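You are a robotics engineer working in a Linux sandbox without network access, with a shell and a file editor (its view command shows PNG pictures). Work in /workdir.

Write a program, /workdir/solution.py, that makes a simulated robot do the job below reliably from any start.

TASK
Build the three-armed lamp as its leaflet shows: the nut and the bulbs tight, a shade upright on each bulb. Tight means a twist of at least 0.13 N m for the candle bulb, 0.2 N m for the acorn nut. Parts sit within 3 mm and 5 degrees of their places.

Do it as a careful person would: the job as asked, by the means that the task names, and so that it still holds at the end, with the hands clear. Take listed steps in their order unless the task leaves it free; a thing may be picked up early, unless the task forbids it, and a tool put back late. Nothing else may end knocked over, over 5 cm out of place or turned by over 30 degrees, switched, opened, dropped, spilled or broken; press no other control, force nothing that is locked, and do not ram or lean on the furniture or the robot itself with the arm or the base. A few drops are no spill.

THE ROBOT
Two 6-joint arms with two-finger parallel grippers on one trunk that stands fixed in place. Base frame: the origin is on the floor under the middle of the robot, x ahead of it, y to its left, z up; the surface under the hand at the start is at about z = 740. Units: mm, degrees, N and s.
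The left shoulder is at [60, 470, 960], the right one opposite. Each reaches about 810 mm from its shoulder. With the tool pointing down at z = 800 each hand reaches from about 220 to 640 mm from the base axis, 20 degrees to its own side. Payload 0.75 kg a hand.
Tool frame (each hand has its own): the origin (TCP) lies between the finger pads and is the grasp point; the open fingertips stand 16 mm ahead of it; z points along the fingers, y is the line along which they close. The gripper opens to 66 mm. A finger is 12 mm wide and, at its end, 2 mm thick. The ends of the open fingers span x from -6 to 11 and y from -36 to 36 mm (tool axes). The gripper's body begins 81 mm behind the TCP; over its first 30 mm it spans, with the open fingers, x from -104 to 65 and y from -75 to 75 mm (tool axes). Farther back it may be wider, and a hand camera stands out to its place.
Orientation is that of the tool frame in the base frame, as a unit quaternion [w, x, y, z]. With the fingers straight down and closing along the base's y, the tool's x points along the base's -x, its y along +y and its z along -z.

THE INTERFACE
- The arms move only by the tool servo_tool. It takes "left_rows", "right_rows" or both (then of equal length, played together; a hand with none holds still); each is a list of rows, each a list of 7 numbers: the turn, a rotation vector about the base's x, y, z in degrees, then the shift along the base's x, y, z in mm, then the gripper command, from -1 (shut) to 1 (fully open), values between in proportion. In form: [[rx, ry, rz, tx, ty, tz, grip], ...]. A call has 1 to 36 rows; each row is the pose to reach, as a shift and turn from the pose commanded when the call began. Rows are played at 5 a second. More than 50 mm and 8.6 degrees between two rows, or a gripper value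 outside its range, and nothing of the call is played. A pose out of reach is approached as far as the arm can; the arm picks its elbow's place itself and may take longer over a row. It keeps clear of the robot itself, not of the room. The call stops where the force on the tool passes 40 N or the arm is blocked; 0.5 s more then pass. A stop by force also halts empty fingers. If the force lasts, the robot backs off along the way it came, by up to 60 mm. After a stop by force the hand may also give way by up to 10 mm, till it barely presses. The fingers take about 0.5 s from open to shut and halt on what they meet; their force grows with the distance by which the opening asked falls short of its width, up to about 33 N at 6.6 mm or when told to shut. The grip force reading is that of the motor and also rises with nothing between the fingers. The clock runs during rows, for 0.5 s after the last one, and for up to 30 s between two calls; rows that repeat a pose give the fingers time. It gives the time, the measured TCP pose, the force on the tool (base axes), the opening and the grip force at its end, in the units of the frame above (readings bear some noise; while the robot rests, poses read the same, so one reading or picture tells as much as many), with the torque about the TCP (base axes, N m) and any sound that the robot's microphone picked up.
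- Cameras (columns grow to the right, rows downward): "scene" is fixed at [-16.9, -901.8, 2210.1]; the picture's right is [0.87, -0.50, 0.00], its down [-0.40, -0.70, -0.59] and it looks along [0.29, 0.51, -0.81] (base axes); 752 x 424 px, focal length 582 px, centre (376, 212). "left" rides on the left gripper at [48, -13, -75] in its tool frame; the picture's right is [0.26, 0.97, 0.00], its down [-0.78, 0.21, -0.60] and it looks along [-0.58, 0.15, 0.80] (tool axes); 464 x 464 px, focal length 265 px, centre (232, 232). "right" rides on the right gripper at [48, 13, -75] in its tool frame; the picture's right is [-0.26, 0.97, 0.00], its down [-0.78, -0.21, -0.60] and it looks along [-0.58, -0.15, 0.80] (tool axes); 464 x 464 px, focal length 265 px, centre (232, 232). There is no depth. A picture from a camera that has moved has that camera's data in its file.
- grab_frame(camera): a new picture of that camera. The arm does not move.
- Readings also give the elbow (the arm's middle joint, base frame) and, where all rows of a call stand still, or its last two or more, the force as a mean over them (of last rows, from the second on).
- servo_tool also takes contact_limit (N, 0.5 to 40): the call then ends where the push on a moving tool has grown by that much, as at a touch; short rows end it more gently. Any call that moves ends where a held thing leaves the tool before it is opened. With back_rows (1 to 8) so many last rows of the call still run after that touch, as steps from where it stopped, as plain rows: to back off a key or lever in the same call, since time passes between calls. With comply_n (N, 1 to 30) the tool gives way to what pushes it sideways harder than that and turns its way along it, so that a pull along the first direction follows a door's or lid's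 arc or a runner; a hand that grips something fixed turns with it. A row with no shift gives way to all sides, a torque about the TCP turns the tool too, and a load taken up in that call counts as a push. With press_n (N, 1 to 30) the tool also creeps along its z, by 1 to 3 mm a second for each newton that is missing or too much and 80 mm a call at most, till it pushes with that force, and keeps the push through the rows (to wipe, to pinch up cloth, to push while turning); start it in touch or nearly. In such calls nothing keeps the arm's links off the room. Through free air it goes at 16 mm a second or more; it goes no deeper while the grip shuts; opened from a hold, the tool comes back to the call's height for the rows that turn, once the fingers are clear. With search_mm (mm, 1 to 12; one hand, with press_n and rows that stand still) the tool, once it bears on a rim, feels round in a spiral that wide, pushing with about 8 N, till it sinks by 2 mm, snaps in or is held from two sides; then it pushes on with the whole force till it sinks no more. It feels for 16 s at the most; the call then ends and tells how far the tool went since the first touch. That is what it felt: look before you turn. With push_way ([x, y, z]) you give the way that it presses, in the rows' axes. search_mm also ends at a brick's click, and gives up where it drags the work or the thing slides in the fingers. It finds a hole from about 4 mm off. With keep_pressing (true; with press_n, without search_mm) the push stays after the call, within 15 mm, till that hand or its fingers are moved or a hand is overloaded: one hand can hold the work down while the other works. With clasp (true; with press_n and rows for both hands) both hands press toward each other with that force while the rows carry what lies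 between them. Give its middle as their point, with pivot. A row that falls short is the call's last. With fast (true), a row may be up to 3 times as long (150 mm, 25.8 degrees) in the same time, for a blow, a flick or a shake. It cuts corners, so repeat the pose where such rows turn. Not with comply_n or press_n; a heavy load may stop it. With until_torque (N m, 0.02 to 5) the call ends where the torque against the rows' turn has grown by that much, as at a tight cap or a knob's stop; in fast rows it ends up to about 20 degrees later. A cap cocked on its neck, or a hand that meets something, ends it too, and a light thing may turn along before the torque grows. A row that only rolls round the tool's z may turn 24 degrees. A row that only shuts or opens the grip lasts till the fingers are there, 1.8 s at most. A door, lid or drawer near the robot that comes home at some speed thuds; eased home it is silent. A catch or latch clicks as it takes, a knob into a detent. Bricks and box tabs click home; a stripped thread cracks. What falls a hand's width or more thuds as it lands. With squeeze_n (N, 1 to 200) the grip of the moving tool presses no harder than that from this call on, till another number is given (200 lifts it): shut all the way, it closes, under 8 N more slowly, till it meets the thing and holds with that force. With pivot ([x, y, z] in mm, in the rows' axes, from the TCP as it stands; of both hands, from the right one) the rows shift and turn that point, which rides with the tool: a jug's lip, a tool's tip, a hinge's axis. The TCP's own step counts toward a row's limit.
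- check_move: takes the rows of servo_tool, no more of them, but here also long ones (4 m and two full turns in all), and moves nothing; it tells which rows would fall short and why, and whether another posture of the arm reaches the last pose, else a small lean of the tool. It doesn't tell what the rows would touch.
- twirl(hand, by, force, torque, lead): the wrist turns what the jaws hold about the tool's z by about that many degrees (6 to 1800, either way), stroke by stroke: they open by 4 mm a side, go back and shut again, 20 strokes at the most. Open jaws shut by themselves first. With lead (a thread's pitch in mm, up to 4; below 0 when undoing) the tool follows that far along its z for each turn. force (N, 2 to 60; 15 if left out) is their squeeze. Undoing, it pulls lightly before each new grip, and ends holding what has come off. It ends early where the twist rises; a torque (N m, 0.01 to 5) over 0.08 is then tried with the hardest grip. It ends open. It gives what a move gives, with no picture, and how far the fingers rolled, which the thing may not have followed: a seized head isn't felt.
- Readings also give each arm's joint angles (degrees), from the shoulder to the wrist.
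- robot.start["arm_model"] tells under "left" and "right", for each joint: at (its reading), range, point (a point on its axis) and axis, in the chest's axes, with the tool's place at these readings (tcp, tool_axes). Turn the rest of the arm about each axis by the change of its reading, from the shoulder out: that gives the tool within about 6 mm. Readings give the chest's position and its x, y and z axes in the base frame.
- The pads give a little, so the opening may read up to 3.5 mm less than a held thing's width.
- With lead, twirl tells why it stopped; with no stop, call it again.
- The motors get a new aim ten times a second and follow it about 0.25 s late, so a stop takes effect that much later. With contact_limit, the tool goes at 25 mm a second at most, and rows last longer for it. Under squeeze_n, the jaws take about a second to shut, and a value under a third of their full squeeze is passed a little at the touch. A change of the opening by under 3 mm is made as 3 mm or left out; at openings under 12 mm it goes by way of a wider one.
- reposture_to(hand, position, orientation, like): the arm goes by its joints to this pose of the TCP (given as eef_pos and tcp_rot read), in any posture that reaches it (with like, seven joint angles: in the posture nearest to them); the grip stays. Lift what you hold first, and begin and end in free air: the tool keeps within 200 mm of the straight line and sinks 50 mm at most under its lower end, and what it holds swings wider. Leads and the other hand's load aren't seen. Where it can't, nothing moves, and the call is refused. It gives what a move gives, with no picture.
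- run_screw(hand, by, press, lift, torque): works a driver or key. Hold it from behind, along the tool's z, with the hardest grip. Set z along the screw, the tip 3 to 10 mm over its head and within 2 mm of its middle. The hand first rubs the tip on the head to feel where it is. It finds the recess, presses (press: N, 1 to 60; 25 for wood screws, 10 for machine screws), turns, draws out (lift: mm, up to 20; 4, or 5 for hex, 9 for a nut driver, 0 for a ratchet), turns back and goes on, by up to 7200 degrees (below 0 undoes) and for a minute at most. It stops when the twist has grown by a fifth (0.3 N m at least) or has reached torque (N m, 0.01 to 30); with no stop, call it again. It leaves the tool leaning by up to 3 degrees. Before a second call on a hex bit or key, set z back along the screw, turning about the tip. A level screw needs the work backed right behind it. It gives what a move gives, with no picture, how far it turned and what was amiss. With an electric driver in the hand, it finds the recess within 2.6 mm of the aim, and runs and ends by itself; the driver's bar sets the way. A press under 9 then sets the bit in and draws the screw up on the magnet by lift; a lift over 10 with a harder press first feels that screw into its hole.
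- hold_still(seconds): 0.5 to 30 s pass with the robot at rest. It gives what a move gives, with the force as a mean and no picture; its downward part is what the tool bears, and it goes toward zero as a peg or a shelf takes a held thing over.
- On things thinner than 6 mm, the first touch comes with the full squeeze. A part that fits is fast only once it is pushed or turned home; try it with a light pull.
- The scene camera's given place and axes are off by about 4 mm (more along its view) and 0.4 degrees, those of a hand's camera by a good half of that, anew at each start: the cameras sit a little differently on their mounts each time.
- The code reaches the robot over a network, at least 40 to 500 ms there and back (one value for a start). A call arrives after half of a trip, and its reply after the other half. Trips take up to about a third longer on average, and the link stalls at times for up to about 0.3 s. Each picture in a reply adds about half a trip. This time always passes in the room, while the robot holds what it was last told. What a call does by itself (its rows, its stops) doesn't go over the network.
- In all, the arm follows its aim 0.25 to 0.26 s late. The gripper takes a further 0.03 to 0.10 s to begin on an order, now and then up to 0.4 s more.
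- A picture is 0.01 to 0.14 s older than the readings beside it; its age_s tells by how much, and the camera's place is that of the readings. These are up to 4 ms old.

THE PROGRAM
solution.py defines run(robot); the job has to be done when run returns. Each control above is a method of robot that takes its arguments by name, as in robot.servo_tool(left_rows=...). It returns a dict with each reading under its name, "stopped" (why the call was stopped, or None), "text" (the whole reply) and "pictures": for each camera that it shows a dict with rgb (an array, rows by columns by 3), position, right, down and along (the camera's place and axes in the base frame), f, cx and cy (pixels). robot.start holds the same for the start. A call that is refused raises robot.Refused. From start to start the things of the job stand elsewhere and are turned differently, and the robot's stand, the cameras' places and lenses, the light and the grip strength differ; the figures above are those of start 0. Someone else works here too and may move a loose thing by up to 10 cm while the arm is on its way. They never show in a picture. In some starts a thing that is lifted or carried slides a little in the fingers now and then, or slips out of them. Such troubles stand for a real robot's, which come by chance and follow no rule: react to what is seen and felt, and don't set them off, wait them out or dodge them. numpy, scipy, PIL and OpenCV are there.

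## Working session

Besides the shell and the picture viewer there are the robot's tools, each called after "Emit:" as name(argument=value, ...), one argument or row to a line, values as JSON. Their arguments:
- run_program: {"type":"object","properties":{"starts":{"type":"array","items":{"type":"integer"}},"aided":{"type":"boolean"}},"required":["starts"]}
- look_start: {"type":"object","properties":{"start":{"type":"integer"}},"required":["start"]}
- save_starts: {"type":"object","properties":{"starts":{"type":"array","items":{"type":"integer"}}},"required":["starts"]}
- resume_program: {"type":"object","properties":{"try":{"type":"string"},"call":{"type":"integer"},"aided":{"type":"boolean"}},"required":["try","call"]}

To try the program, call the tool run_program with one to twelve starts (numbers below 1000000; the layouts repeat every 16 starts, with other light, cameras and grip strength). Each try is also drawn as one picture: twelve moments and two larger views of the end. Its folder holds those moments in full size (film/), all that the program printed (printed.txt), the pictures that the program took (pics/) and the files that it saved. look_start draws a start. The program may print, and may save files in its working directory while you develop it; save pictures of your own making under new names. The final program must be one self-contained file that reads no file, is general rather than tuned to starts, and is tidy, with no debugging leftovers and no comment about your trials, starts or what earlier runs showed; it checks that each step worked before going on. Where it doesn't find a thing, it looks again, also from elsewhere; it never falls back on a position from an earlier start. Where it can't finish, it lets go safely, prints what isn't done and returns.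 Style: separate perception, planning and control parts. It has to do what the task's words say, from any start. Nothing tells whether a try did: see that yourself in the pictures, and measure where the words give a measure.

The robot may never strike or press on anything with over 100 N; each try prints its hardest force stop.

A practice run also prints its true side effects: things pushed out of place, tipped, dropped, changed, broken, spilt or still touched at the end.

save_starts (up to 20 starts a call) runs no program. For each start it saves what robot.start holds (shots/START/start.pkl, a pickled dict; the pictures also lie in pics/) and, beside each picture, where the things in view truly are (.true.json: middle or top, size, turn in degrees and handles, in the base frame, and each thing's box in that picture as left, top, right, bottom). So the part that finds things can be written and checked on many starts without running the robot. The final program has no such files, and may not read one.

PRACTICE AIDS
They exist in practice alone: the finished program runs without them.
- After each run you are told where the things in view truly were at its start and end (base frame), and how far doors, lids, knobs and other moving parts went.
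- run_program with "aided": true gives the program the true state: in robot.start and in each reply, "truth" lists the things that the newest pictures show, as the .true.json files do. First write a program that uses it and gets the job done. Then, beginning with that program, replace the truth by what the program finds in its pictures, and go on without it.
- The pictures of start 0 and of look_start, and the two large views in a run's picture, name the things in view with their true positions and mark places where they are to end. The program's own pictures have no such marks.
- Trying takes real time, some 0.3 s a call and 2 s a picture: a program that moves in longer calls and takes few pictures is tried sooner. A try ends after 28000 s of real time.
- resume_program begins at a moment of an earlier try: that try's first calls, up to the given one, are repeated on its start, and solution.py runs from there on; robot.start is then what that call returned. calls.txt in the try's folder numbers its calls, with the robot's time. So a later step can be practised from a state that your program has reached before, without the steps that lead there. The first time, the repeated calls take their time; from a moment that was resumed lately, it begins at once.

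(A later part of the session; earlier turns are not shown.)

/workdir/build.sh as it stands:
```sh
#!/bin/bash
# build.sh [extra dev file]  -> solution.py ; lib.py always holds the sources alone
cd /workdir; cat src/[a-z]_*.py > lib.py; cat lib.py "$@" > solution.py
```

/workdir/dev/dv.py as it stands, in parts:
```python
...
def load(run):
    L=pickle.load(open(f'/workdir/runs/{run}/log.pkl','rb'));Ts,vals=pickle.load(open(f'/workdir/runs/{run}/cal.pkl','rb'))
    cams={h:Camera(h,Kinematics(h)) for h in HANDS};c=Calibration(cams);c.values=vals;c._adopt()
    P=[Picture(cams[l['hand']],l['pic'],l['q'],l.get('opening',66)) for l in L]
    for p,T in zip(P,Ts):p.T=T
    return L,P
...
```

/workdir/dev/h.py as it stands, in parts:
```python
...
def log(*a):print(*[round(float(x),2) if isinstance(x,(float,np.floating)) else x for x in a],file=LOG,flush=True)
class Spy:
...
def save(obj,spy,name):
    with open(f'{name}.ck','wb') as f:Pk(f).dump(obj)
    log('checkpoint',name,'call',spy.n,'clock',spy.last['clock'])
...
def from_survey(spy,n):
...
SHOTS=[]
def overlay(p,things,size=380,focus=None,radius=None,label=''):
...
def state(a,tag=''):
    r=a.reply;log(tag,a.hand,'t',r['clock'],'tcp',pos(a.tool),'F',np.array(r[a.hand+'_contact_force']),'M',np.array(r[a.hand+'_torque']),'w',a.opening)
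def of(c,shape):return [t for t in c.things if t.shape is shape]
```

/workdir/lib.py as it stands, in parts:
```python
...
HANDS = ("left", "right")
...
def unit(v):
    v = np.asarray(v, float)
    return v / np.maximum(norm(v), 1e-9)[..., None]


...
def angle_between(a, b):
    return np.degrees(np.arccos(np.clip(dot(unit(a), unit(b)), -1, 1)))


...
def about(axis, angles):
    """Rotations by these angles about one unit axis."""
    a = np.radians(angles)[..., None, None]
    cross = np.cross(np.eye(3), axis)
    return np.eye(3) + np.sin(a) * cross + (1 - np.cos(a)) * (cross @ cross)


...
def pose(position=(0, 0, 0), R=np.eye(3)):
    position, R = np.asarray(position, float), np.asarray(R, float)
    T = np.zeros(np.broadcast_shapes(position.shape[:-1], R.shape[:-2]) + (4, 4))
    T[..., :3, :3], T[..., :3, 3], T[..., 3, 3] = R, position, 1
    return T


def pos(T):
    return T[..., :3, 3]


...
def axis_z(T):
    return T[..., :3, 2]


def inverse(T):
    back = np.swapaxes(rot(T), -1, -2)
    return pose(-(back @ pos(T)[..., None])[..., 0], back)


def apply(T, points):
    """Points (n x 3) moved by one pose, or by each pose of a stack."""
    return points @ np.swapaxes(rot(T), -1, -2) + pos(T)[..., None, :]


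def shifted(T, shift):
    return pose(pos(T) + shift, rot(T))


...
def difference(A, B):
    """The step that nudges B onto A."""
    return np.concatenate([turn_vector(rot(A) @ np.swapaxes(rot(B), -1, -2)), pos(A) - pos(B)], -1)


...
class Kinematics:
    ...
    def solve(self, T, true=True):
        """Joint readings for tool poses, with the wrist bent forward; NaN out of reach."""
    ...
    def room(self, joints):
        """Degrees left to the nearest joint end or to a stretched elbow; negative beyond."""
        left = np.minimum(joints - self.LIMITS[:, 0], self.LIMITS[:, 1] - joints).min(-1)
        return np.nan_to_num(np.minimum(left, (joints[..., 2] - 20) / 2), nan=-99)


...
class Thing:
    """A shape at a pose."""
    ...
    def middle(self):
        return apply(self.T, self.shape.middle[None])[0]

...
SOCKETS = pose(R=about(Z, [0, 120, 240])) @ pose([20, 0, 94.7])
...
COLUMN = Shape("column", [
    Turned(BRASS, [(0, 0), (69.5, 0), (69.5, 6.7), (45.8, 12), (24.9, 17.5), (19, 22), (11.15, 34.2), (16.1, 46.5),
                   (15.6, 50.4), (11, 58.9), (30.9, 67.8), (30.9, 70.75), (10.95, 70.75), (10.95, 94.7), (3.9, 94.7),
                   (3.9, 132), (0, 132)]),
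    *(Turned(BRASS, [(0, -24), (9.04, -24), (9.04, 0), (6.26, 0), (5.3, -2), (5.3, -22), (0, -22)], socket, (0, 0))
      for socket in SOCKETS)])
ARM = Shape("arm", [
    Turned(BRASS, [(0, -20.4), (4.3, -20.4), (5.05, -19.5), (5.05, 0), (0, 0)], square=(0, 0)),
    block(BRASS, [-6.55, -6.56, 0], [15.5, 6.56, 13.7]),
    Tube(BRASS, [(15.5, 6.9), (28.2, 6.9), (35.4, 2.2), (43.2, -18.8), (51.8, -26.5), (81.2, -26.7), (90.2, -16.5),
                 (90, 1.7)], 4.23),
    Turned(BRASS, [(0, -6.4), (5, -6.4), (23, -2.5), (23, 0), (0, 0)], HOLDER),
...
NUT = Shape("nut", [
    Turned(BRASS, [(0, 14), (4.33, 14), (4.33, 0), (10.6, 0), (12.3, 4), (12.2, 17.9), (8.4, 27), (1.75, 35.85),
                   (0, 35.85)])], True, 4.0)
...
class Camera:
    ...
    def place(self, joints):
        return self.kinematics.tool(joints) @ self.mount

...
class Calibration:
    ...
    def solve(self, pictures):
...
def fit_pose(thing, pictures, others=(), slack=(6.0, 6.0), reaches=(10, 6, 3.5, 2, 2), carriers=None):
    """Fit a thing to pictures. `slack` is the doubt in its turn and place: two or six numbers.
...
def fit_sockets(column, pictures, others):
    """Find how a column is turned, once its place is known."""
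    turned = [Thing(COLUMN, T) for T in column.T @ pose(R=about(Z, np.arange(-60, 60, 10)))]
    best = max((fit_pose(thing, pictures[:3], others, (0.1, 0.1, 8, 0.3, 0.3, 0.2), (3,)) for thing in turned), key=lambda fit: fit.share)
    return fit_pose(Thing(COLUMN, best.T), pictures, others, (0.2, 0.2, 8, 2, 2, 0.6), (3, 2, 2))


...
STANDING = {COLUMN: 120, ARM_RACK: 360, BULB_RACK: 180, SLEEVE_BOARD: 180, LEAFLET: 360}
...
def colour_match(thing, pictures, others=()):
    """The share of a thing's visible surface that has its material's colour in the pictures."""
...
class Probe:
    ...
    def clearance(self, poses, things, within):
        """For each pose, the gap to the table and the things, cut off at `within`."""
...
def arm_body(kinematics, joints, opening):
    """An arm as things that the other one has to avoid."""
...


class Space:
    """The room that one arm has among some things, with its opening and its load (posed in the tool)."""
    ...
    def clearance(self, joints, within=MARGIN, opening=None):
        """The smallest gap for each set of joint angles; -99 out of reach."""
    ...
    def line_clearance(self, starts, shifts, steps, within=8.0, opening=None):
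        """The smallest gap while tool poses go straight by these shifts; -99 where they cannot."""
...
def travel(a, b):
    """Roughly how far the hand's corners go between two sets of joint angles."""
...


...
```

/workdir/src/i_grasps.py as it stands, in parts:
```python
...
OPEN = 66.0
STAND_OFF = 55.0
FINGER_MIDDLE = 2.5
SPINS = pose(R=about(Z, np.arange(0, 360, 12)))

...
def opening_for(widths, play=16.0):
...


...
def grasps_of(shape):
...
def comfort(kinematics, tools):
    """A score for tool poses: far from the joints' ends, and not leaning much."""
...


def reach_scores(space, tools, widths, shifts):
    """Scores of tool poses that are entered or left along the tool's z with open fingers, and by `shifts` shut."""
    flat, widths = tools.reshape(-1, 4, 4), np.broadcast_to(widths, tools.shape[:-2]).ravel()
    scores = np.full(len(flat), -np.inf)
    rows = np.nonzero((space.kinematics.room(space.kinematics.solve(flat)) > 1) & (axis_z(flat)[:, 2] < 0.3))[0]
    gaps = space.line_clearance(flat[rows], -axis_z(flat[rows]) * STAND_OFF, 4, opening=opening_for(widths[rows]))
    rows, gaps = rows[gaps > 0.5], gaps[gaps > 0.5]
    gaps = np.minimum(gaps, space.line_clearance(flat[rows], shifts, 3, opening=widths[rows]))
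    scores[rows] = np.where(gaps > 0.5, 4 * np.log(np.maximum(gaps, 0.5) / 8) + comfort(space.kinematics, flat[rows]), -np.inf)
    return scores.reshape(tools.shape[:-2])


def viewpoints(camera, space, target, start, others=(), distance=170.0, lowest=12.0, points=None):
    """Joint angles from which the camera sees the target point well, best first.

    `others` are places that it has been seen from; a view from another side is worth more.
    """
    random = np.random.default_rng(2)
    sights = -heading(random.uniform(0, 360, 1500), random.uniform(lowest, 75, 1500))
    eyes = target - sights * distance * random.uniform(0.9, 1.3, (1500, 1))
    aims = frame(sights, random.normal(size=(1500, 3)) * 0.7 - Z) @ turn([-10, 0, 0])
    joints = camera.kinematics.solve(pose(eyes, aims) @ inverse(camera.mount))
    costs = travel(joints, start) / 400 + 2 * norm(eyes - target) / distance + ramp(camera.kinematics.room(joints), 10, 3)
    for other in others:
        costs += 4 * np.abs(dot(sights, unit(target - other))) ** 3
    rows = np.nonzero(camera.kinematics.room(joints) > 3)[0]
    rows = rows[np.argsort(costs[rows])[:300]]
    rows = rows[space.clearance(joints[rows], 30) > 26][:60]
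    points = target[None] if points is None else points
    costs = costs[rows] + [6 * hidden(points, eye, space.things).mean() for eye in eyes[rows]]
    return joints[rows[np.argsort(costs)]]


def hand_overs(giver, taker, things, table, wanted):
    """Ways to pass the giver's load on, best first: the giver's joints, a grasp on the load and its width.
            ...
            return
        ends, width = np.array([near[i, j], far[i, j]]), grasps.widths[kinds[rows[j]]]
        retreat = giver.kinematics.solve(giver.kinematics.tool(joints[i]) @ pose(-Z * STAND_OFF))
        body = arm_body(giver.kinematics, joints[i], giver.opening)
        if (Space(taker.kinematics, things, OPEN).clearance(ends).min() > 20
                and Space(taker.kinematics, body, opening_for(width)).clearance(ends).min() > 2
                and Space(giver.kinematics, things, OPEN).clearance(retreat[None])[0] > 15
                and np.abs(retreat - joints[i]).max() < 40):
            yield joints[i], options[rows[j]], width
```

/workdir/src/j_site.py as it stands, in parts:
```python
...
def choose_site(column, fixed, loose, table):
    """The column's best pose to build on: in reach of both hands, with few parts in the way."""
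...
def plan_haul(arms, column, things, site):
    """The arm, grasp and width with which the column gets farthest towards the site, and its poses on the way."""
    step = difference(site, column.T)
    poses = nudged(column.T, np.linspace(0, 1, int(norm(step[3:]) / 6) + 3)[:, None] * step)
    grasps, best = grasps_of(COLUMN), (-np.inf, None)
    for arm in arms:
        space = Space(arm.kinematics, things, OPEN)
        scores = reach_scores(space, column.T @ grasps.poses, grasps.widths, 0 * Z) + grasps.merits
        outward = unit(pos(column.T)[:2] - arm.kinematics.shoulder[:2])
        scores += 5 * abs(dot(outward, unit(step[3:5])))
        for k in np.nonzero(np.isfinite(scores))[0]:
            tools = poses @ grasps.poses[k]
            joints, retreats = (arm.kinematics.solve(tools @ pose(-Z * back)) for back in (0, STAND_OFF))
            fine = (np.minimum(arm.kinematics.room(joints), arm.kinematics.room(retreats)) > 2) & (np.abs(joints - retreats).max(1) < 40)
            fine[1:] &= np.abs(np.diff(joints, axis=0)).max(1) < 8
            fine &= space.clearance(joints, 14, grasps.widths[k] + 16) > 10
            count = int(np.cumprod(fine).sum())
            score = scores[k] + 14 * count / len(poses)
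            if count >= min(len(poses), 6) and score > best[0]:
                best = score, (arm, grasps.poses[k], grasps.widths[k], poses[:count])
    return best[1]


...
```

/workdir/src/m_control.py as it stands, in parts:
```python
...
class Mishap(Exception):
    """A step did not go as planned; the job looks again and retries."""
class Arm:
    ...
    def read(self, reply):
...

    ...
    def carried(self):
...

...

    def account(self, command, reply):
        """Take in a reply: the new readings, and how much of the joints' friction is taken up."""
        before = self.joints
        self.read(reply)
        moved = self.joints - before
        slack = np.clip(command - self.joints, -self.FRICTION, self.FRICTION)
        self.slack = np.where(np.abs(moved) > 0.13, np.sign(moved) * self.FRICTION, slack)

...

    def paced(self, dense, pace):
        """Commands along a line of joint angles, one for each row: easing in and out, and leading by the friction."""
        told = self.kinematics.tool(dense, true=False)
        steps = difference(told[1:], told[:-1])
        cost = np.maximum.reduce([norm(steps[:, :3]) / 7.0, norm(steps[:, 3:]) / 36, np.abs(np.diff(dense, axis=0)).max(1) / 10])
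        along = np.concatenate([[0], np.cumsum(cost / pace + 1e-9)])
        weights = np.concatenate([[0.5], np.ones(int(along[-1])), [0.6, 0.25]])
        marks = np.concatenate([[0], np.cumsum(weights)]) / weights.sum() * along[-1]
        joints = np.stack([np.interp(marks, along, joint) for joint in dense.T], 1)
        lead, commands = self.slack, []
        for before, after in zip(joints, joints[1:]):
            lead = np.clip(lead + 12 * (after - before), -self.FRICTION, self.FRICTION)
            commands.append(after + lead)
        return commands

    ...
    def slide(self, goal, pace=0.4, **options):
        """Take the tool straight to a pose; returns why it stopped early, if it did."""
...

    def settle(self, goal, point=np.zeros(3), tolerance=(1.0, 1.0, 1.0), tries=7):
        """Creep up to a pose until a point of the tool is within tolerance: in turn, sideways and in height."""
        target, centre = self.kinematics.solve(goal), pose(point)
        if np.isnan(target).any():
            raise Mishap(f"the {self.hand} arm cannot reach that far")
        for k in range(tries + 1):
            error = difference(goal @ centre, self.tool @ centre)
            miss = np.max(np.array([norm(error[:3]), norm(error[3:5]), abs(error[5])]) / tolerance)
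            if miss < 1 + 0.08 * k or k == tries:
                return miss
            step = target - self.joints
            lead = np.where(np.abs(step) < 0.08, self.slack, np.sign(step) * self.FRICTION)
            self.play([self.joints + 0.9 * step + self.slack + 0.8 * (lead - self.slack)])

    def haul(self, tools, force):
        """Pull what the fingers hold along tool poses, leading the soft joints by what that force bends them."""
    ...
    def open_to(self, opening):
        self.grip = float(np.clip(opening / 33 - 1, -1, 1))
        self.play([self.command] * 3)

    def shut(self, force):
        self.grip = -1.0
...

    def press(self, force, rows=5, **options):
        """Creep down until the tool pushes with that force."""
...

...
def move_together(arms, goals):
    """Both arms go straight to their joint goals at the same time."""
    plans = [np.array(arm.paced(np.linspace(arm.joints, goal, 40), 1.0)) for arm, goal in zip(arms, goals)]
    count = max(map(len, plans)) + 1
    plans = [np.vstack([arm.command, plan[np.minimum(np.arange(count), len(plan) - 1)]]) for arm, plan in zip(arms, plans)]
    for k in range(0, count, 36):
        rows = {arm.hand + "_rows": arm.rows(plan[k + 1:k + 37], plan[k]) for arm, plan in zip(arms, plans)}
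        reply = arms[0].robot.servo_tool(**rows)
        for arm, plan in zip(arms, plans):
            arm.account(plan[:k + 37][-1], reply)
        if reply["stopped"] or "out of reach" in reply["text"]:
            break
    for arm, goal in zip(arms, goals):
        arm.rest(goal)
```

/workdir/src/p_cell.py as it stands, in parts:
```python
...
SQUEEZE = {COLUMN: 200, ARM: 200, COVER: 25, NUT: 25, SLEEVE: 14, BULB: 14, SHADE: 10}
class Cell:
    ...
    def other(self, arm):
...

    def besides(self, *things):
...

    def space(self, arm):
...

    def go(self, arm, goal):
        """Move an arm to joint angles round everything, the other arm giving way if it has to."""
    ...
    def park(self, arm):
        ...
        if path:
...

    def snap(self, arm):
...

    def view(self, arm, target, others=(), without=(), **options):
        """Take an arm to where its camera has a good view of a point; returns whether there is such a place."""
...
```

```bash
cd /workdir && python - <<'EOF'
s=open('src/m_control.py').read()
a=s.index("    def account(");b=s.index("    def paced(")
s=s[:a]+'''    def account(self, commands, reply):
        """Take in a reply: the new readings, and how much of the joints' friction is taken up."""
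        before, self.slack = self.joints, np.zeros(6)
        self.read(reply)
        if reply["stopped"] or "out of reach" in reply["text"]:
            return reply["stopped"] or "out of reach"
        if len(commands) > 3:
            for command in commands:
                before = np.clip(before, command - self.FRICTION, command + self.FRICTION)
            self.slack = commands[-1] - before
        else:
            moved, lag = self.joints - before, np.clip(commands[-1] - self.joints, -self.FRICTION, self.FRICTION)
            self.slack = np.where(np.abs(moved) > 0.13, np.sign(moved) * self.FRICTION, lag)
        return None

    def play(self, commands, **options):
        """Send joint commands as rows; returns why the arm stopped early, if it did."""
        line = np.vstack([self.command, *commands])
        for k in range(0, len(commands), 36):
            piece = line[k + 1:k + 37]
            stopped = self.account(piece, self.robot.servo_tool(**{self.hand + "_rows": self.rows(piece, line[k])}, **options))
            if stopped:
                return stopped
        return None

'''+s[b:]
s=s.replace("lead + 12 * (after - before)","lead + 7 * (after - before)")
s=s.replace("""        for arm, plan in zip(arms, plans):
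            arm.account(plan[:k + 37][-1], reply)
        if reply["stopped"] or "out of reach" in reply["text"]:
            break
""","""        if any([arm.account(plan[k + 1:k + 37], reply) for arm, plan in zip(arms, plans)]):
            break
""")
open('src/m_control.py','w').write(s)
s=open('src/i_grasps.py').read()
a=s.index("def reach_scores(");b=s.index("def viewpoints(")
s=s[:a]+'''def stand_off(tools):
    """Where the hand waits before it goes in to these poses, and after it has let go."""
    return shifted(tools @ pose(-Z * STAND_OFF), Z * 15)


def reach_scores(space, tools, widths, rise):
    """Scores of tool poses that are entered or left with open fingers, and with shut ones from `rise` above."""
    flat, widths = tools.reshape(-1, 4, 4), np.broadcast_to(widths, tools.shape[:-2]).ravel()
    scores = np.full(len(flat), -np.inf)
    rows = np.nonzero((space.kinematics.room(space.kinematics.solve(flat)) > 1) & (axis_z(flat)[:, 2] < 0.3))[0]
    gaps = space.line_clearance(flat[rows], -axis_z(flat[rows]) * STAND_OFF, 4, opening=opening_for(widths[rows]))
    rows, gaps = rows[gaps > 0.5], gaps[gaps > 0.5]
    gaps = np.minimum(gaps, space.clearance(space.kinematics.solve(stand_off(flat[rows])), 14, OPEN) - 6)
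    gaps = np.minimum(gaps, space.line_clearance(flat[rows], Z * rise, 3, opening=widths[rows]))
    scores[rows] = np.where(gaps > 0.5, 3 * np.log(np.maximum(gaps, 0.5) / 8) + comfort(space.kinematics, flat[rows]), -np.inf)
    return scores.reshape(tools.shape[:-2])


def placing_scores(kinematics, shape, goals, things, rise, mounting):
    """For each kind of grasp on a part, the score of the best way to put the part at one of the goals."""
    grasps = grasps_of(shape)
    kinds = grasps.mounts | (not mounting)
    scores = np.full(len(kinds), -np.inf)
    tools = goals[:, None, None] @ grasps.spins[:, None] @ grasps.poses[kinds]
    scores[kinds] = reach_scores(Space(kinematics, things, OPEN), tools, grasps.widths[kinds], rise).max((0, 1))
    return scores


def picking_scores(kinematics, thing, things):
    """Scores for each spin and kind of grasp on a part where it lies."""
    grasps = grasps_of(thing.shape)
    tools = thing.T @ grasps.spins[:, None] @ grasps.poses
    return reach_scores(Space(kinematics, things, OPEN), tools, grasps.widths, LIFT) + grasps.merits


def plan_pick(arms, thing, things, placings):
    """Score, arm, grasp and width for picking a part up; best is a grasp that can also put it at its goal."""
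    grasps, best = grasps_of(thing.shape), (-np.inf, None, None, None)
    for arm in arms:
        passing = max(scores.max() for scores in placings.values()) - (6 if any(
            np.isfinite(scores).any() for other, scores in placings.items() if other is not arm) else 10)
        scores = picking_scores(arm.kinematics, thing, things) + np.maximum(placings[arm], passing - 3 * grasps.mounts)
        spin, kind = np.unravel_index(scores.argmax(), scores.shape)
        if scores[spin, kind] > best[0]:
            best = scores[spin, kind], arm, grasps.spins[spin] @ grasps.poses[kind], grasps.widths[kind]
    return best


def plan_place(arm, width, goals, things, rise):
    """The goal, spun as suits best, at which the arm can put its load the way it holds it; or None."""
    goals = (goals[:, None] @ grasps_of(arm.load.shape).spins).reshape(-1, 4, 4)
    tools = goals @ inverse(arm.load.T)
    scores = reach_scores(Space(arm.kinematics, things, OPEN), tools, width, rise)
    scores -= np.nan_to_num(travel(arm.kinematics.solve(tools), arm.joints)) / 600
    return goals[scores.argmax()] if np.isfinite(scores.max()) else None


'''+s[b:]
s=s.replace("STAND_OFF = 55.0\n","STAND_OFF = 55.0\nLIFT = 45.0\n")
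s=s.replace("yield joints[i], options[rows[j]], width","yield joints[i], options[rows[j]], width, grasps.mounts[kinds[rows[j]]]")
open('src/i_grasps.py','w').write(s)
s=open('src/j_site.py').read()
s=s.replace("grasps.widths, 0 * Z)","grasps.widths, 0)")
open('src/j_site.py','w').write(s)
EOF
cat >> src/p_cell.py <<'EOF'

    def confirm(self, thing, picture):
        """Refine a thing on the table from a close picture; returns whether it is still there."""
        others = self.besides(thing) + self.other(self.arm_of(picture)).body
        fit = fit_pose(thing, [picture], others, (2, 2, 3, 2, 2, 0.7), (6, 4, 2, 2))
        match = colour_match(Thing(thing.shape, fit.T), [picture], others)
        note("confirm", thing.shape.name, difference(fit.T, thing.T), fit.share, match, difference(picture.tool, self.arm_of(picture).tool), pictures=[picture], things=[Thing(thing.shape, fit.T)])
        if fit.share * np.sqrt(match) < 0.25:
            return False
        thing.T = fit.T
        return True

    def arm_of(self, picture):
        return self.arms[HANDS.index(picture.camera.hand)]

    def shut_on(self, arm, tool, width, force):
        """From the stand-off, bring the fingers round something that wide and shut them."""
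        arm.open_to(opening_for(width))
        entry = tool @ pose(-Z * 24)
        arm.glide(entry)
        arm.settle(entry, tolerance=(2.0, 2.0, 3.0), tries=3)
        arm.glide(tool @ pose(-Z * 2), 0.25)
        miss = arm.settle(tool, tolerance=(1.5, 1.4, 1.2))
        arm.shut(force)
        note("shut", miss, difference(arm.tool, tool), "width", width, arm.opening)
        if not -5 < arm.opening - width < 3.5:
            self.withdraw(arm, opening_for(max(width, arm.opening)))
            raise Mishap(f"the {arm.hand} hand did not get its grip")

    def withdraw(self, arm, opening):
        arm.open_to(opening)
        arm.load = None
        arm.glide(arm.tool @ pose(-Z * STAND_OFF))

    def grip(self, arm, thing, grasp, width):
        """Take hold of a thing where it stands."""
        arm.open_to(OPEN)
        self.go(arm, arm.kinematics.solve(stand_off(thing.T @ grasp)))
        picture = self.snap(arm)
        if not self.confirm(thing, picture):
            raise Mishap(f"the {thing.shape.name} is no longer where it was")
        drift = arm.tool @ inverse(picture.tool)
        self.shut_on(arm, drift @ thing.T @ grasp, width, SQUEEZE[thing.shape])
        in_hand = inverse(arm.tool) @ drift @ thing.T
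        arm.load = Thing(thing.shape, shifted(in_hand, Y * (in_hand @ grasp)[1, 3] * -1))
        self.things.remove(thing)

    def pick(self, arm, thing, grasp, width):
        self.grip(arm, thing, grasp, width)
        arm.glide(shifted(arm.tool, Z * LIFT))

    def let_go(self, arm):
        """Open the hand and draw it back; returns what it held, now among the things."""
        thing = arm.carried
        self.things.append(thing)
        self.withdraw(arm, opening_for(arm.opening))
        return thing

    def measure_load(self, arm, viewer, sightings):
        """Add a picture from each hand to the sightings of an arm's load, and fit its pose in the hand."""
        pictures = [self.snap(arm), self.snap(viewer)]
        sightings += [(picture, pictures[0].tool) for picture in pictures]
        views, carriers = zip(*sightings)
        others = self.things + arm_body(arm.kinematics, arm.joints, arm.opening)[:2]
        fit = fit_pose(arm.load, views, others, (6, 4), (10, 6, 3.5, 2, 2), carriers)
        note("load", arm.load.shape.name, difference(fit.T, arm.load.T), fit.shares, fit.counts, "reg", [difference(p.T, p.camera.place(p.joints)) for p in pictures])
        arm.load.T = fit.T
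        note(pictures=pictures, things=[Thing(arm.load.shape, pictures[0].tool @ fit.T)])
        return pictures

    def hand_over(self, giver, wanted):
        """Pass the giver's load to the other hand, in one of the wanted grasps; returns whether that is fit for mounting."""
        taker = self.other(giver)
        for joints, grasp, width, mounts in itertools.islice(hand_overs(giver, taker, self.things, self.table, wanted), 1):
            break
        else:
            raise Mishap(f"no way was found to pass the {giver.load.shape.name} to the {taker.hand} hand")
        self.go(giver, joints)
        taker.open_to(OPEN)
        sightings = []
        self.view(taker, apply(giver.carried.T, pos(grasp)[None])[0], [pos(giver.camera.place(giver.joints))], lowest=-30)
        self.measure_load(giver, taker, sightings)
        self.go(taker, taker.kinematics.solve(giver.carried.T @ grasp @ pose(-Z * STAND_OFF)))
        own, seen = self.measure_load(giver, taker, sightings)
        held = taker.tool @ inverse(seen.tool) @ own.tool @ giver.load.T
        self.shut_on(taker, held @ grasp, width, SQUEEZE[giver.load.shape])
        in_hand = inverse(taker.tool) @ held
        taker.load = Thing(giver.load.shape, shifted(in_hand, Y * (in_hand @ grasp)[1, 3] * -1))
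        self.withdraw(giver, opening_for(giver.opening, 24))
        self.park(giver)
        return mounts

    def fetch(self, thing, goals, rise, mounting):
        """Pick a part up so that an arm can put it at one of the goals; returns that arm and goal."""
        others, grasps = self.besides(thing), grasps_of(thing.shape)
        placings = {arm: placing_scores(arm.kinematics, thing.shape, goals, others, rise, mounting) for arm in self.arms}
        score, arm, grasp, width = plan_pick(self.arms, thing, others, placings)
        if arm is None:
            raise Mishap(f"no grasp was found for the {thing.shape.name}")
        note("fetch", thing.shape.name, thing.middle, arm.hand, score, "width", width, "lean", angle_between(axis_z(thing.T @ grasp), -Z), "tilt", angle_between(axis_z(grasp), -Z), [p.max() for p in placings.values()])
        self.pick(arm, thing, grasp, width)
        suited = grasps.mounts[grasps.widths == width].any() or not mounting
        for _ in range(3):
            goal = plan_place(arm, width, goals, others, rise) if suited else None
            if goal is not None:
                return arm, goal
            wanted = placings[self.other(arm)]
            if np.isinf(wanted).all():
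                wanted = np.where(grasps.mounts & ~grasps.mounts.all(), -np.inf, 0)
            suited = self.hand_over(arm, wanted + grasps.merits) or not mounting
            arm = self.other(arm)
            width = arm.opening
        raise Mishap(f"no way was found to put the {thing.shape.name} in its place")

    def line_up(self, arm, anchor, seat, depth):
        """Hold the load just over its seat (posed in the anchor), judged from pictures of both."""
        viewer, sightings = self.other(arm), []
        self.go(arm, arm.kinematics.solve(shifted(anchor.T @ seat, Z * (depth + 22)) @ inverse(arm.load.T)))
        mouth = pos(anchor.T @ seat) + Z * depth
        viewer.open_to(OPEN)
        self.view(viewer, mouth + Z * 5, [pos(arm.camera.place(arm.joints))], distance=140, points=mouth + np.outer([1, 10, 22, 35], Z))
        for height in (16, 5):
            pictures = self.measure_load(arm, viewer, sightings)
            others = self.besides(anchor) + arm.body
            fit = fit_pose(anchor, pictures, others, (0.7, 0.7, 2, 2, 2, 1), (5, 3, 2, 2))
            note("anchor", difference(fit.T, anchor.T), fit.shares, fit.counts, pictures=pictures, things=[Thing(anchor.shape, fit.T)])
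            anchor.T = fit.T
            drift = arm.tool @ inverse(pictures[0].tool)
            goal = drift @ shifted(anchor.T @ seat, Z * (depth + 5)) @ inverse(arm.load.T)
            arm.glide(goal, 0.25)
            miss = arm.settle(goal, pos(arm.load.T), (1.0, 0.8, 2.0))
            note("lined", miss, difference(drift @ anchor.T @ seat, arm.carried.T))
        return drift @ anchor.T @ seat
EOF
python - <<'EOF'
s=open('/workdir/src/m_control.py').read()
s=s.replace('''    def settle(self''','''    def glide(self, goal, pace=0.4):
        """Slide where nothing should be in the way."""
        stopped = self.slide(goal, pace)
        if stopped and stopped != "out of reach":
            raise Mishap(f"the {self.hand} arm was stopped: {stopped}")

    def settle(self''')
s=s.replace('''        self.grip = float(np.clip(opening / 33 - 1, -1, 1))
        self.play([self.command] * 3)
''','''        self.grip = float(np.clip(opening / 33 - 1, -1, 1))
        if abs(opening - self.opening) > 2:
            self.play([self.command] * 2)
''')
open('/workdir/src/m_control.py','w').write(s)
s=open('/workdir/dev/h.py').read()
s+='''
def note(*a,pictures=(),things=(),radius=None,focus=None):
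    if a:log(*a)
    for p in pictures:overlay(p,things,label=f'{len(SHOTS)} {a[0] if a else "load"} {p.camera.hand}',radius=radius,focus=focus)
'''
open('/workdir/dev/h.py','w').write(s)
EOF
cat > dev/t1.py <<'EOF'
@guarded
def run(robot):
    spy=Spy(robot,37);c=from_survey(spy,5);c.things.remove(of(c,NUT)[0]);c.things.append(Thing(NUT,pose([445,-70,752],about(Z,-37)@about(Y,90))@pose(-NUT.middle)))
    col=of(c,COLUMN)[0];fixed=[t for t in c.things if t.shape in STANDING and t is not col];loose=[t for t in c.things if t.shape not in STANDING]
    site=choose_site(col,fixed,loose,c.table);log(pos(site),difference(site,col.T))
    a,G,w,poses=plan_haul(c.arms,col,c.besides(col),site);log(a.hand,w,angle_between(axis_z(G),-Z),len(poses))
    c.grip(a,col,G,w);save(c,spy,'a')
    d=unit(pos(poses[-1])-pos(poses[0]));a.haul(poses@inverse(poses[0])@a.tool,d*11+Z*6);state(a,'hauled');log('vs site',difference(a.carried.T,site))
    col=c.let_go(a);b=c.other(a);ps=[c.snap(a)];c.view(b,col.middle+Z*30,[pos(ps[0].T)],distance=170);ps.append(c.snap(b))
    f=fit_pose(col,ps,[],(0.3,0.3,10,8,8,1),(14,9,6,3,2));col.T=f.T;f=fit_sockets(col,ps,[]);col.T=f.T;note('placed',difference(f.T,site),f.shares,pictures=ps,things=[col])
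    save(c,spy,'b')
    for k in range(3):
        parts=[t for t in of(c,ARM) if t.middle[1]>200];part=min(parts,key=lambda t:-t.middle[2]+t.middle[0]/50)
        arm,goal=c.fetch(part,(col.T@SOCKETS[k])[None],43,True);seat=c.line_up(arm,col,SOCKETS[k],20.4);save(c,spy,f'c{k}')
        arm.press(10,search_mm=3);state(arm,'pressed');log('seat err',difference(arm.carried.T,seat))
        t=c.let_go(arm);ps=[c.snap(arm),c.snap(c.other(arm))];t.T=col.T@SOCKETS[k];f=fit_pose(t,ps,c.besides(t),(3,3));note('seated',difference(f.T,t.T),f.shares,pictures=ps,things=[Thing(ARM,f.T)]);t.T=f.T
    save(c,spy,'d')
EOF
./build.sh dev/h.py dev/t1.py
```

```text
(no output)
```

Emit:
resume_program(
  try="006_start5",
  call=37,
)

```text
start 5: the program ran to its end; ended at 274 s after 111 calls; force stops 0; side effects: none; picture: runs/011_start5/film.png
truly, at the start (base frame, mm): lamp column middle [466.0, 77.0, 807.0], turned 178.0 degrees; lamp arm middle [508.0, 343.0, 805.0], turned 70.0 degrees; candle sleeve middle [390.0, -324.0, 764.0], turned 154.0 degrees; small red shade middle [609.0, -153.0, 778.0], turned 13.0 degrees; lamp arm middle [570.0, 320.0, 805.0], turned 70.0 degrees; candle sleeve middle [617.0, 20.0, 764.0], turned 120.0 degrees; small red shade middle [682.0, -345.0, 778.0], turned -16.0 degrees; lamp arm middle [415.0, 491.0, 783.0], turned -160.0 degrees; candle sleeve middle [569.0, -274.0, 764.0], turned -145.0 degrees; small red shade middle [480.0, -250.0, 778.0], turned -90.0 degrees; column cover middle [443.0, -146.0, 748.0], turned 130.0 degrees; candle bulb middle [363.0, 193.0, 757.0], turned -79.0 degrees; candle bulb middle [316.0, 305.0, 757.0], turned -125.0 degrees; candle bulb middle [627.0, 161.0, 757.0],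 turned -66.0 degrees; acorn nut middle [446.0, -68.0, 753.0], turned -37.0 degrees; sleeve board middle [370.0, -185.0, 753.0], turned -90.0 degrees
truly, at the end (base frame, mm): lamp column middle [364.0, 26.0, 807.0], turned -176.0 degrees; lamp arm middle [425.0, 67.0, 846.0], turned 34.0 degrees; candle sleeve middle [390.0, -324.0, 764.0], turned 154.0 degrees; small red shade middle [609.0, -153.0, 778.0], turned 13.0 degrees; lamp arm middle [298.0, 58.0, 846.0], turned 154.0 degrees; candle sleeve middle [617.0, 20.0, 764.0], turned 120.0 degrees; small red shade middle [682.0, -345.0, 778.0], turned -16.0 degrees; lamp arm middle [369.0, -48.0, 846.0], turned -86.0 degrees; candle sleeve middle [569.0, -274.0, 764.0], turned -145.0 degrees; small red shade middle [480.0, -250.0, 778.0], turned -90.0 degrees; column cover middle [443.0, -146.0, 748.0], turned 130.0 degrees; candle bulb middle [363.0, 193.0, 757.0], turned -79.0 degrees; candle bulb middle [316.0, 305.0, 757.0], turned -125.0 degrees; candle bulb middle [627.0, 161.0, 757.0], turned -66.0 degrees; acorn nut middle [446.0, -68.0, 753.0], turned -37.0 degrees; sleeve board middle [370.0, -185.0, 753.0], turned -90.0 degrees
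```

```bash
cd /workdir && cat $(ls -d runs/*_start5 | tail -1)/log.txt | cut -c1-330
```

```text
[350.    30.   740.03] [  -0.      0.      8.   -112.91  -47.2     0.  ]
right 18.1 30.0 23
confirm column [-0.   -0.09  0.13  0.15 -0.12  0.55] 0.83 1.0 [-0.06 -0.06  0.15  0.02 -0.22 -1.02]
shut 0.36 [-0.07  0.13  0.05  0.06  0.53 -0.33] width 18.1 17.6
checkpoint a call 46 clock 56.9
hauled right t 65.1 tcp [362.98  -2.47 830.19] F [-2.2  0.1 -5.9] M [ 0.04 -0.19 -0.26] w 18.0
vs site [ 0.18  0.22 -1.75 10.35 -4.78  1.17]
placed [ 0.1  -0.15 -2.23 10.56 -3.58  0.55] [0.73 0.8 ]
checkpoint b call 53 clock 72.6
fetch arm [505.1  343.43 805.51] left 1.76 width 13.1 lean 1.54 tilt 0.0 [np.float64(-0.1588854440528138), np.float64(-2.350285308430313)]
confirm arm [ 0.22 -0.55 -0.23 -0.02  0.03 -0.83] 0.8 0.79 [ 0.07 -0.06 -0.05  0.44  1.7   0.38]
shut 0.51 [ 0.04 -0.09 -0.2   0.45  0.63 -0.59] width 13.1 13.2
load arm [-0.94  0.48 -0.57  0.18 -0.38 -0.71] [0.8  0.65] [ 46 152] reg [array([ 0.  , -0.03,  0.01,  0.32,  0.23,  0.02]), array([-0.04, -0.06,  0.01,  0.17, -0.06,  0.08])]
anchor [-0.09  0.08  0.1  -0.04 -0.33 -0.49] [0.85 0.82] [484 412]
lined 0.74 [ -0.04   0.05   0.13   0.21  -0.01 -23.92]
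load arm [ 0.24 -0.15  0.15 -0.37  0.15  0.43] [0.83 0.67 0.93 0.57] [ 17 113  46 147] reg [array([ 0.01, -0.03,  0.04,  0.26,  0.33, -0.09]), array([-0.07, -0.03,  0.05, -0.04, -0.15,  0.02])]
anchor [ 0.03  0.01 -0.15 -0.19 -0.07 -0.18] [0.89 0.82] [496 405]
lined 0.85 [  0.24   0.04   0.01  -0.35   0.59 -25.6 ]
checkpoint c0 call 78 clock 114.7
   call 79 servo_tool {'press_n': 10, 'push_way': [0, 0, -1], 'search_mm': 3} | None | left joints allow a turn about the tool's z of: [260.0, -80.0] / the left tool went since the first touch: [0.1, -0.3, -0.5]
pressed left t 133.7 tcp [383.01  39.91 851.3 ] F [-9.6 11.  11.5] M [-0.03  0.    0.11] w 13.2
seat err [ 0.34  0.04 -0.63  0.27 -0.19 -0.2 ]
seated [-0.43  0.73 -0.28  0.39  0.49  0.1 ] [0.81 0.65]
fetch arm [567.08 320.5  805.69] left 2.1 width 13.1 lean 1.47 tilt 0.0 [np.float64(-0.1588848554326847), np.float64(-0.6566407087909178)]
confirm arm [ 0.13 -0.04 -0.08 -0.63  0.13 -0.79] 0.82 0.82 [ 0.12 -0.08 -0.07  0.38  1.82  0.27]
shut 0.21 [-0.03 -0.09 -0.02 -0.54 -0.39 -0.58] width 13.1 13.2
load arm [ 0.04  0.39 -0.76 -0.38  0.12 -1.18] [0.63 0.76] [ 40 207] reg [array([ 0.01, -0.03, -0.05,  0.1 ,  0.16, -0.37]), array([ 0.02, -0.06, -0.02, -0.05,  0.08,  0.16])]
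anchor [-0.07  0.07 -0.03  0.17  0.09  0.35] [0.88 0.79] [445 384]
lined 0.38 [  0.07  -0.19   0.11   0.06   0.02 -24.64]
load arm [ 0.71 -0.21  0.11 -0.25 -0.    0.75] [0.69 0.73 0.68 0.8 ] [ 26 155  41 223] reg [array([ 0.02, -0.03, -0.04,  0.19,  0.17, -0.11]), array([-0.07, -0.12,  0.01, -0.14, -0.11,  0.03])]
anchor [ 0.04  0.01 -0.2   0.04  0.12 -0.15] [0.85 0.75] [463 380]
lined 0.72 [ -0.03  -0.08  -0.09   0.17  -0.6  -26.24]
checkpoint c1 call 108 clock 189.0
   call 109 servo_tool {'press_n': 10, 'push_way': [0, 0, -1], 'search_mm': 3} | None | left joints allow a turn about the tool's z of: [20.0, -320.0] / the left tool went since the first touch: [-0.1, -0.1, -2.9]
pressed left t 208.4 tcp [336.81  37.01 851.87] F [ 4.  -4.8  9.3] M [ 0.07  0.02 -0.05] w 13.2
seat err [-1.79 -0.99  0.28 -0.53 -0.06  0.56]
seated [-0.73 -1.    0.36 -0.59  0.37  0.55] [0.78 0.8 ]
fetch arm [411.69 491.17 784.07] left 5.83 width 13.1 lean 3.96 tilt 0.0 [np.float64(-0.15889169576127848), np.float64(-0.15889169576127848)]
confirm arm [-0.36  0.6  -0.06 -0.09 -0.27 -1.1 ] 0.72 0.8 [-0.04  0.1  -0.13 -0.33  1.28  0.32]
shut 1.03 [ 0.04  0.27 -0.61 -0.94  0.11 -0.92] width 13.1 13.2
load arm [ 0.58  0.6  -0.08  0.29 -0.21 -0.57] [0.82 0.73] [ 48 102] reg [array([ 0.01, -0.  , -0.01,  0.21, -0.05,  0.04]), array([-0.02, -0.01, -0.03, -0.15,  0.12,  0.3 ])]
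anchor [-0.01 -0.08  0.16 -0.25 -0.05  0.63] [0.84 0.8 ] [425 170]
lined 0.8 [ -0.02  -0.15  -0.09   0.6   -0.13 -25.07]
load arm [-0.65  0.06 -0.08  0.05 -0.18 -0.27] [0.84 0.69 0.86 0.71] [ 51  98  51 104] reg [array([ 0.02, -0.03, -0.03,  0.32, -0.15,  0.08]), array([-0.01, -0.04, -0.02, -0.26,  0.03,  0.13])]
anchor [-0.01  0.01  0.05  0.16 -0.09 -0.2 ] [0.83 0.87] [419 145]
lined 1.1 [  0.05   0.02  -0.06  -0.9    0.2  -25.02]
checkpoint c2 call 143 clock 259.8
   call 144 servo_tool {'press_n': 10, 'push_way': [0, 0, -1], 'search_mm': 3} | stopped in row 5 (left hand): it sank and bears again, or is held from two sides; the commanded pose is now the measured one | left joints allow a turn about the tool's z of: [140.0, -200.0] / the left tool went since the first touch: [-3.0, 4.4, -2
pressed left t 270.0 tcp [361.72  -2.46 851.68] F [ 1.2 -0.9  1.5] M [0.16 0.02 0.03] w 13.2
seat err [-2.37 -1.31  0.68 -0.22 -0.39  0.1 ]
seated [ 0.87 -0.11 -0.25  0.43 -0.44 -0.59] [0.76 0.7 ]
checkpoint d call 148 clock 273.2
```

```bash
cd /workdir; ls; wc -l src/*.py dev/*.py
```

```text
build.sh
dev
e1.py
e2.py
fitk.py
kin.py
lib.py
m.py
ml.py
par.sh
pics
runs
sfm.py
shots
solution.py
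src
start0
t.py
tt.py
u.py
v
xlib.py
z.py
   196 src/a_geometry.py
   244 src/b_shapes.py
    72 src/c_parts.py
   258 src/d_pictures.py
   118 src/e_fitting.py
   221 src/f_finding.py
   163 src/h_clearance.py
   189 src/i_grasps.py
   100 src/j_site.py
   185 src/m_control.py
   195 src/p_cell.py
     7 dev/an3.py
    10 dev/cal4.py
    10 dev/cal6.py
    15 dev/cs.py
    18 dev/det.py
    91 dev/dv.py
    40 dev/e3.py
    21 dev/e4.py
     7 dev/fitk2.py
    31 dev/fitk3.py
     7 dev/fix1.py
    17 dev/fix2.py
    15 dev/grip1.py
     6 dev/grip2.py
    78 dev/h.py
    19 dev/models0.py
    24 dev/p1.py
    13 dev/site.py
    37 dev/survey_opt.py
    17 dev/t1.py
    18 dev/t2.py
  2442 total
```

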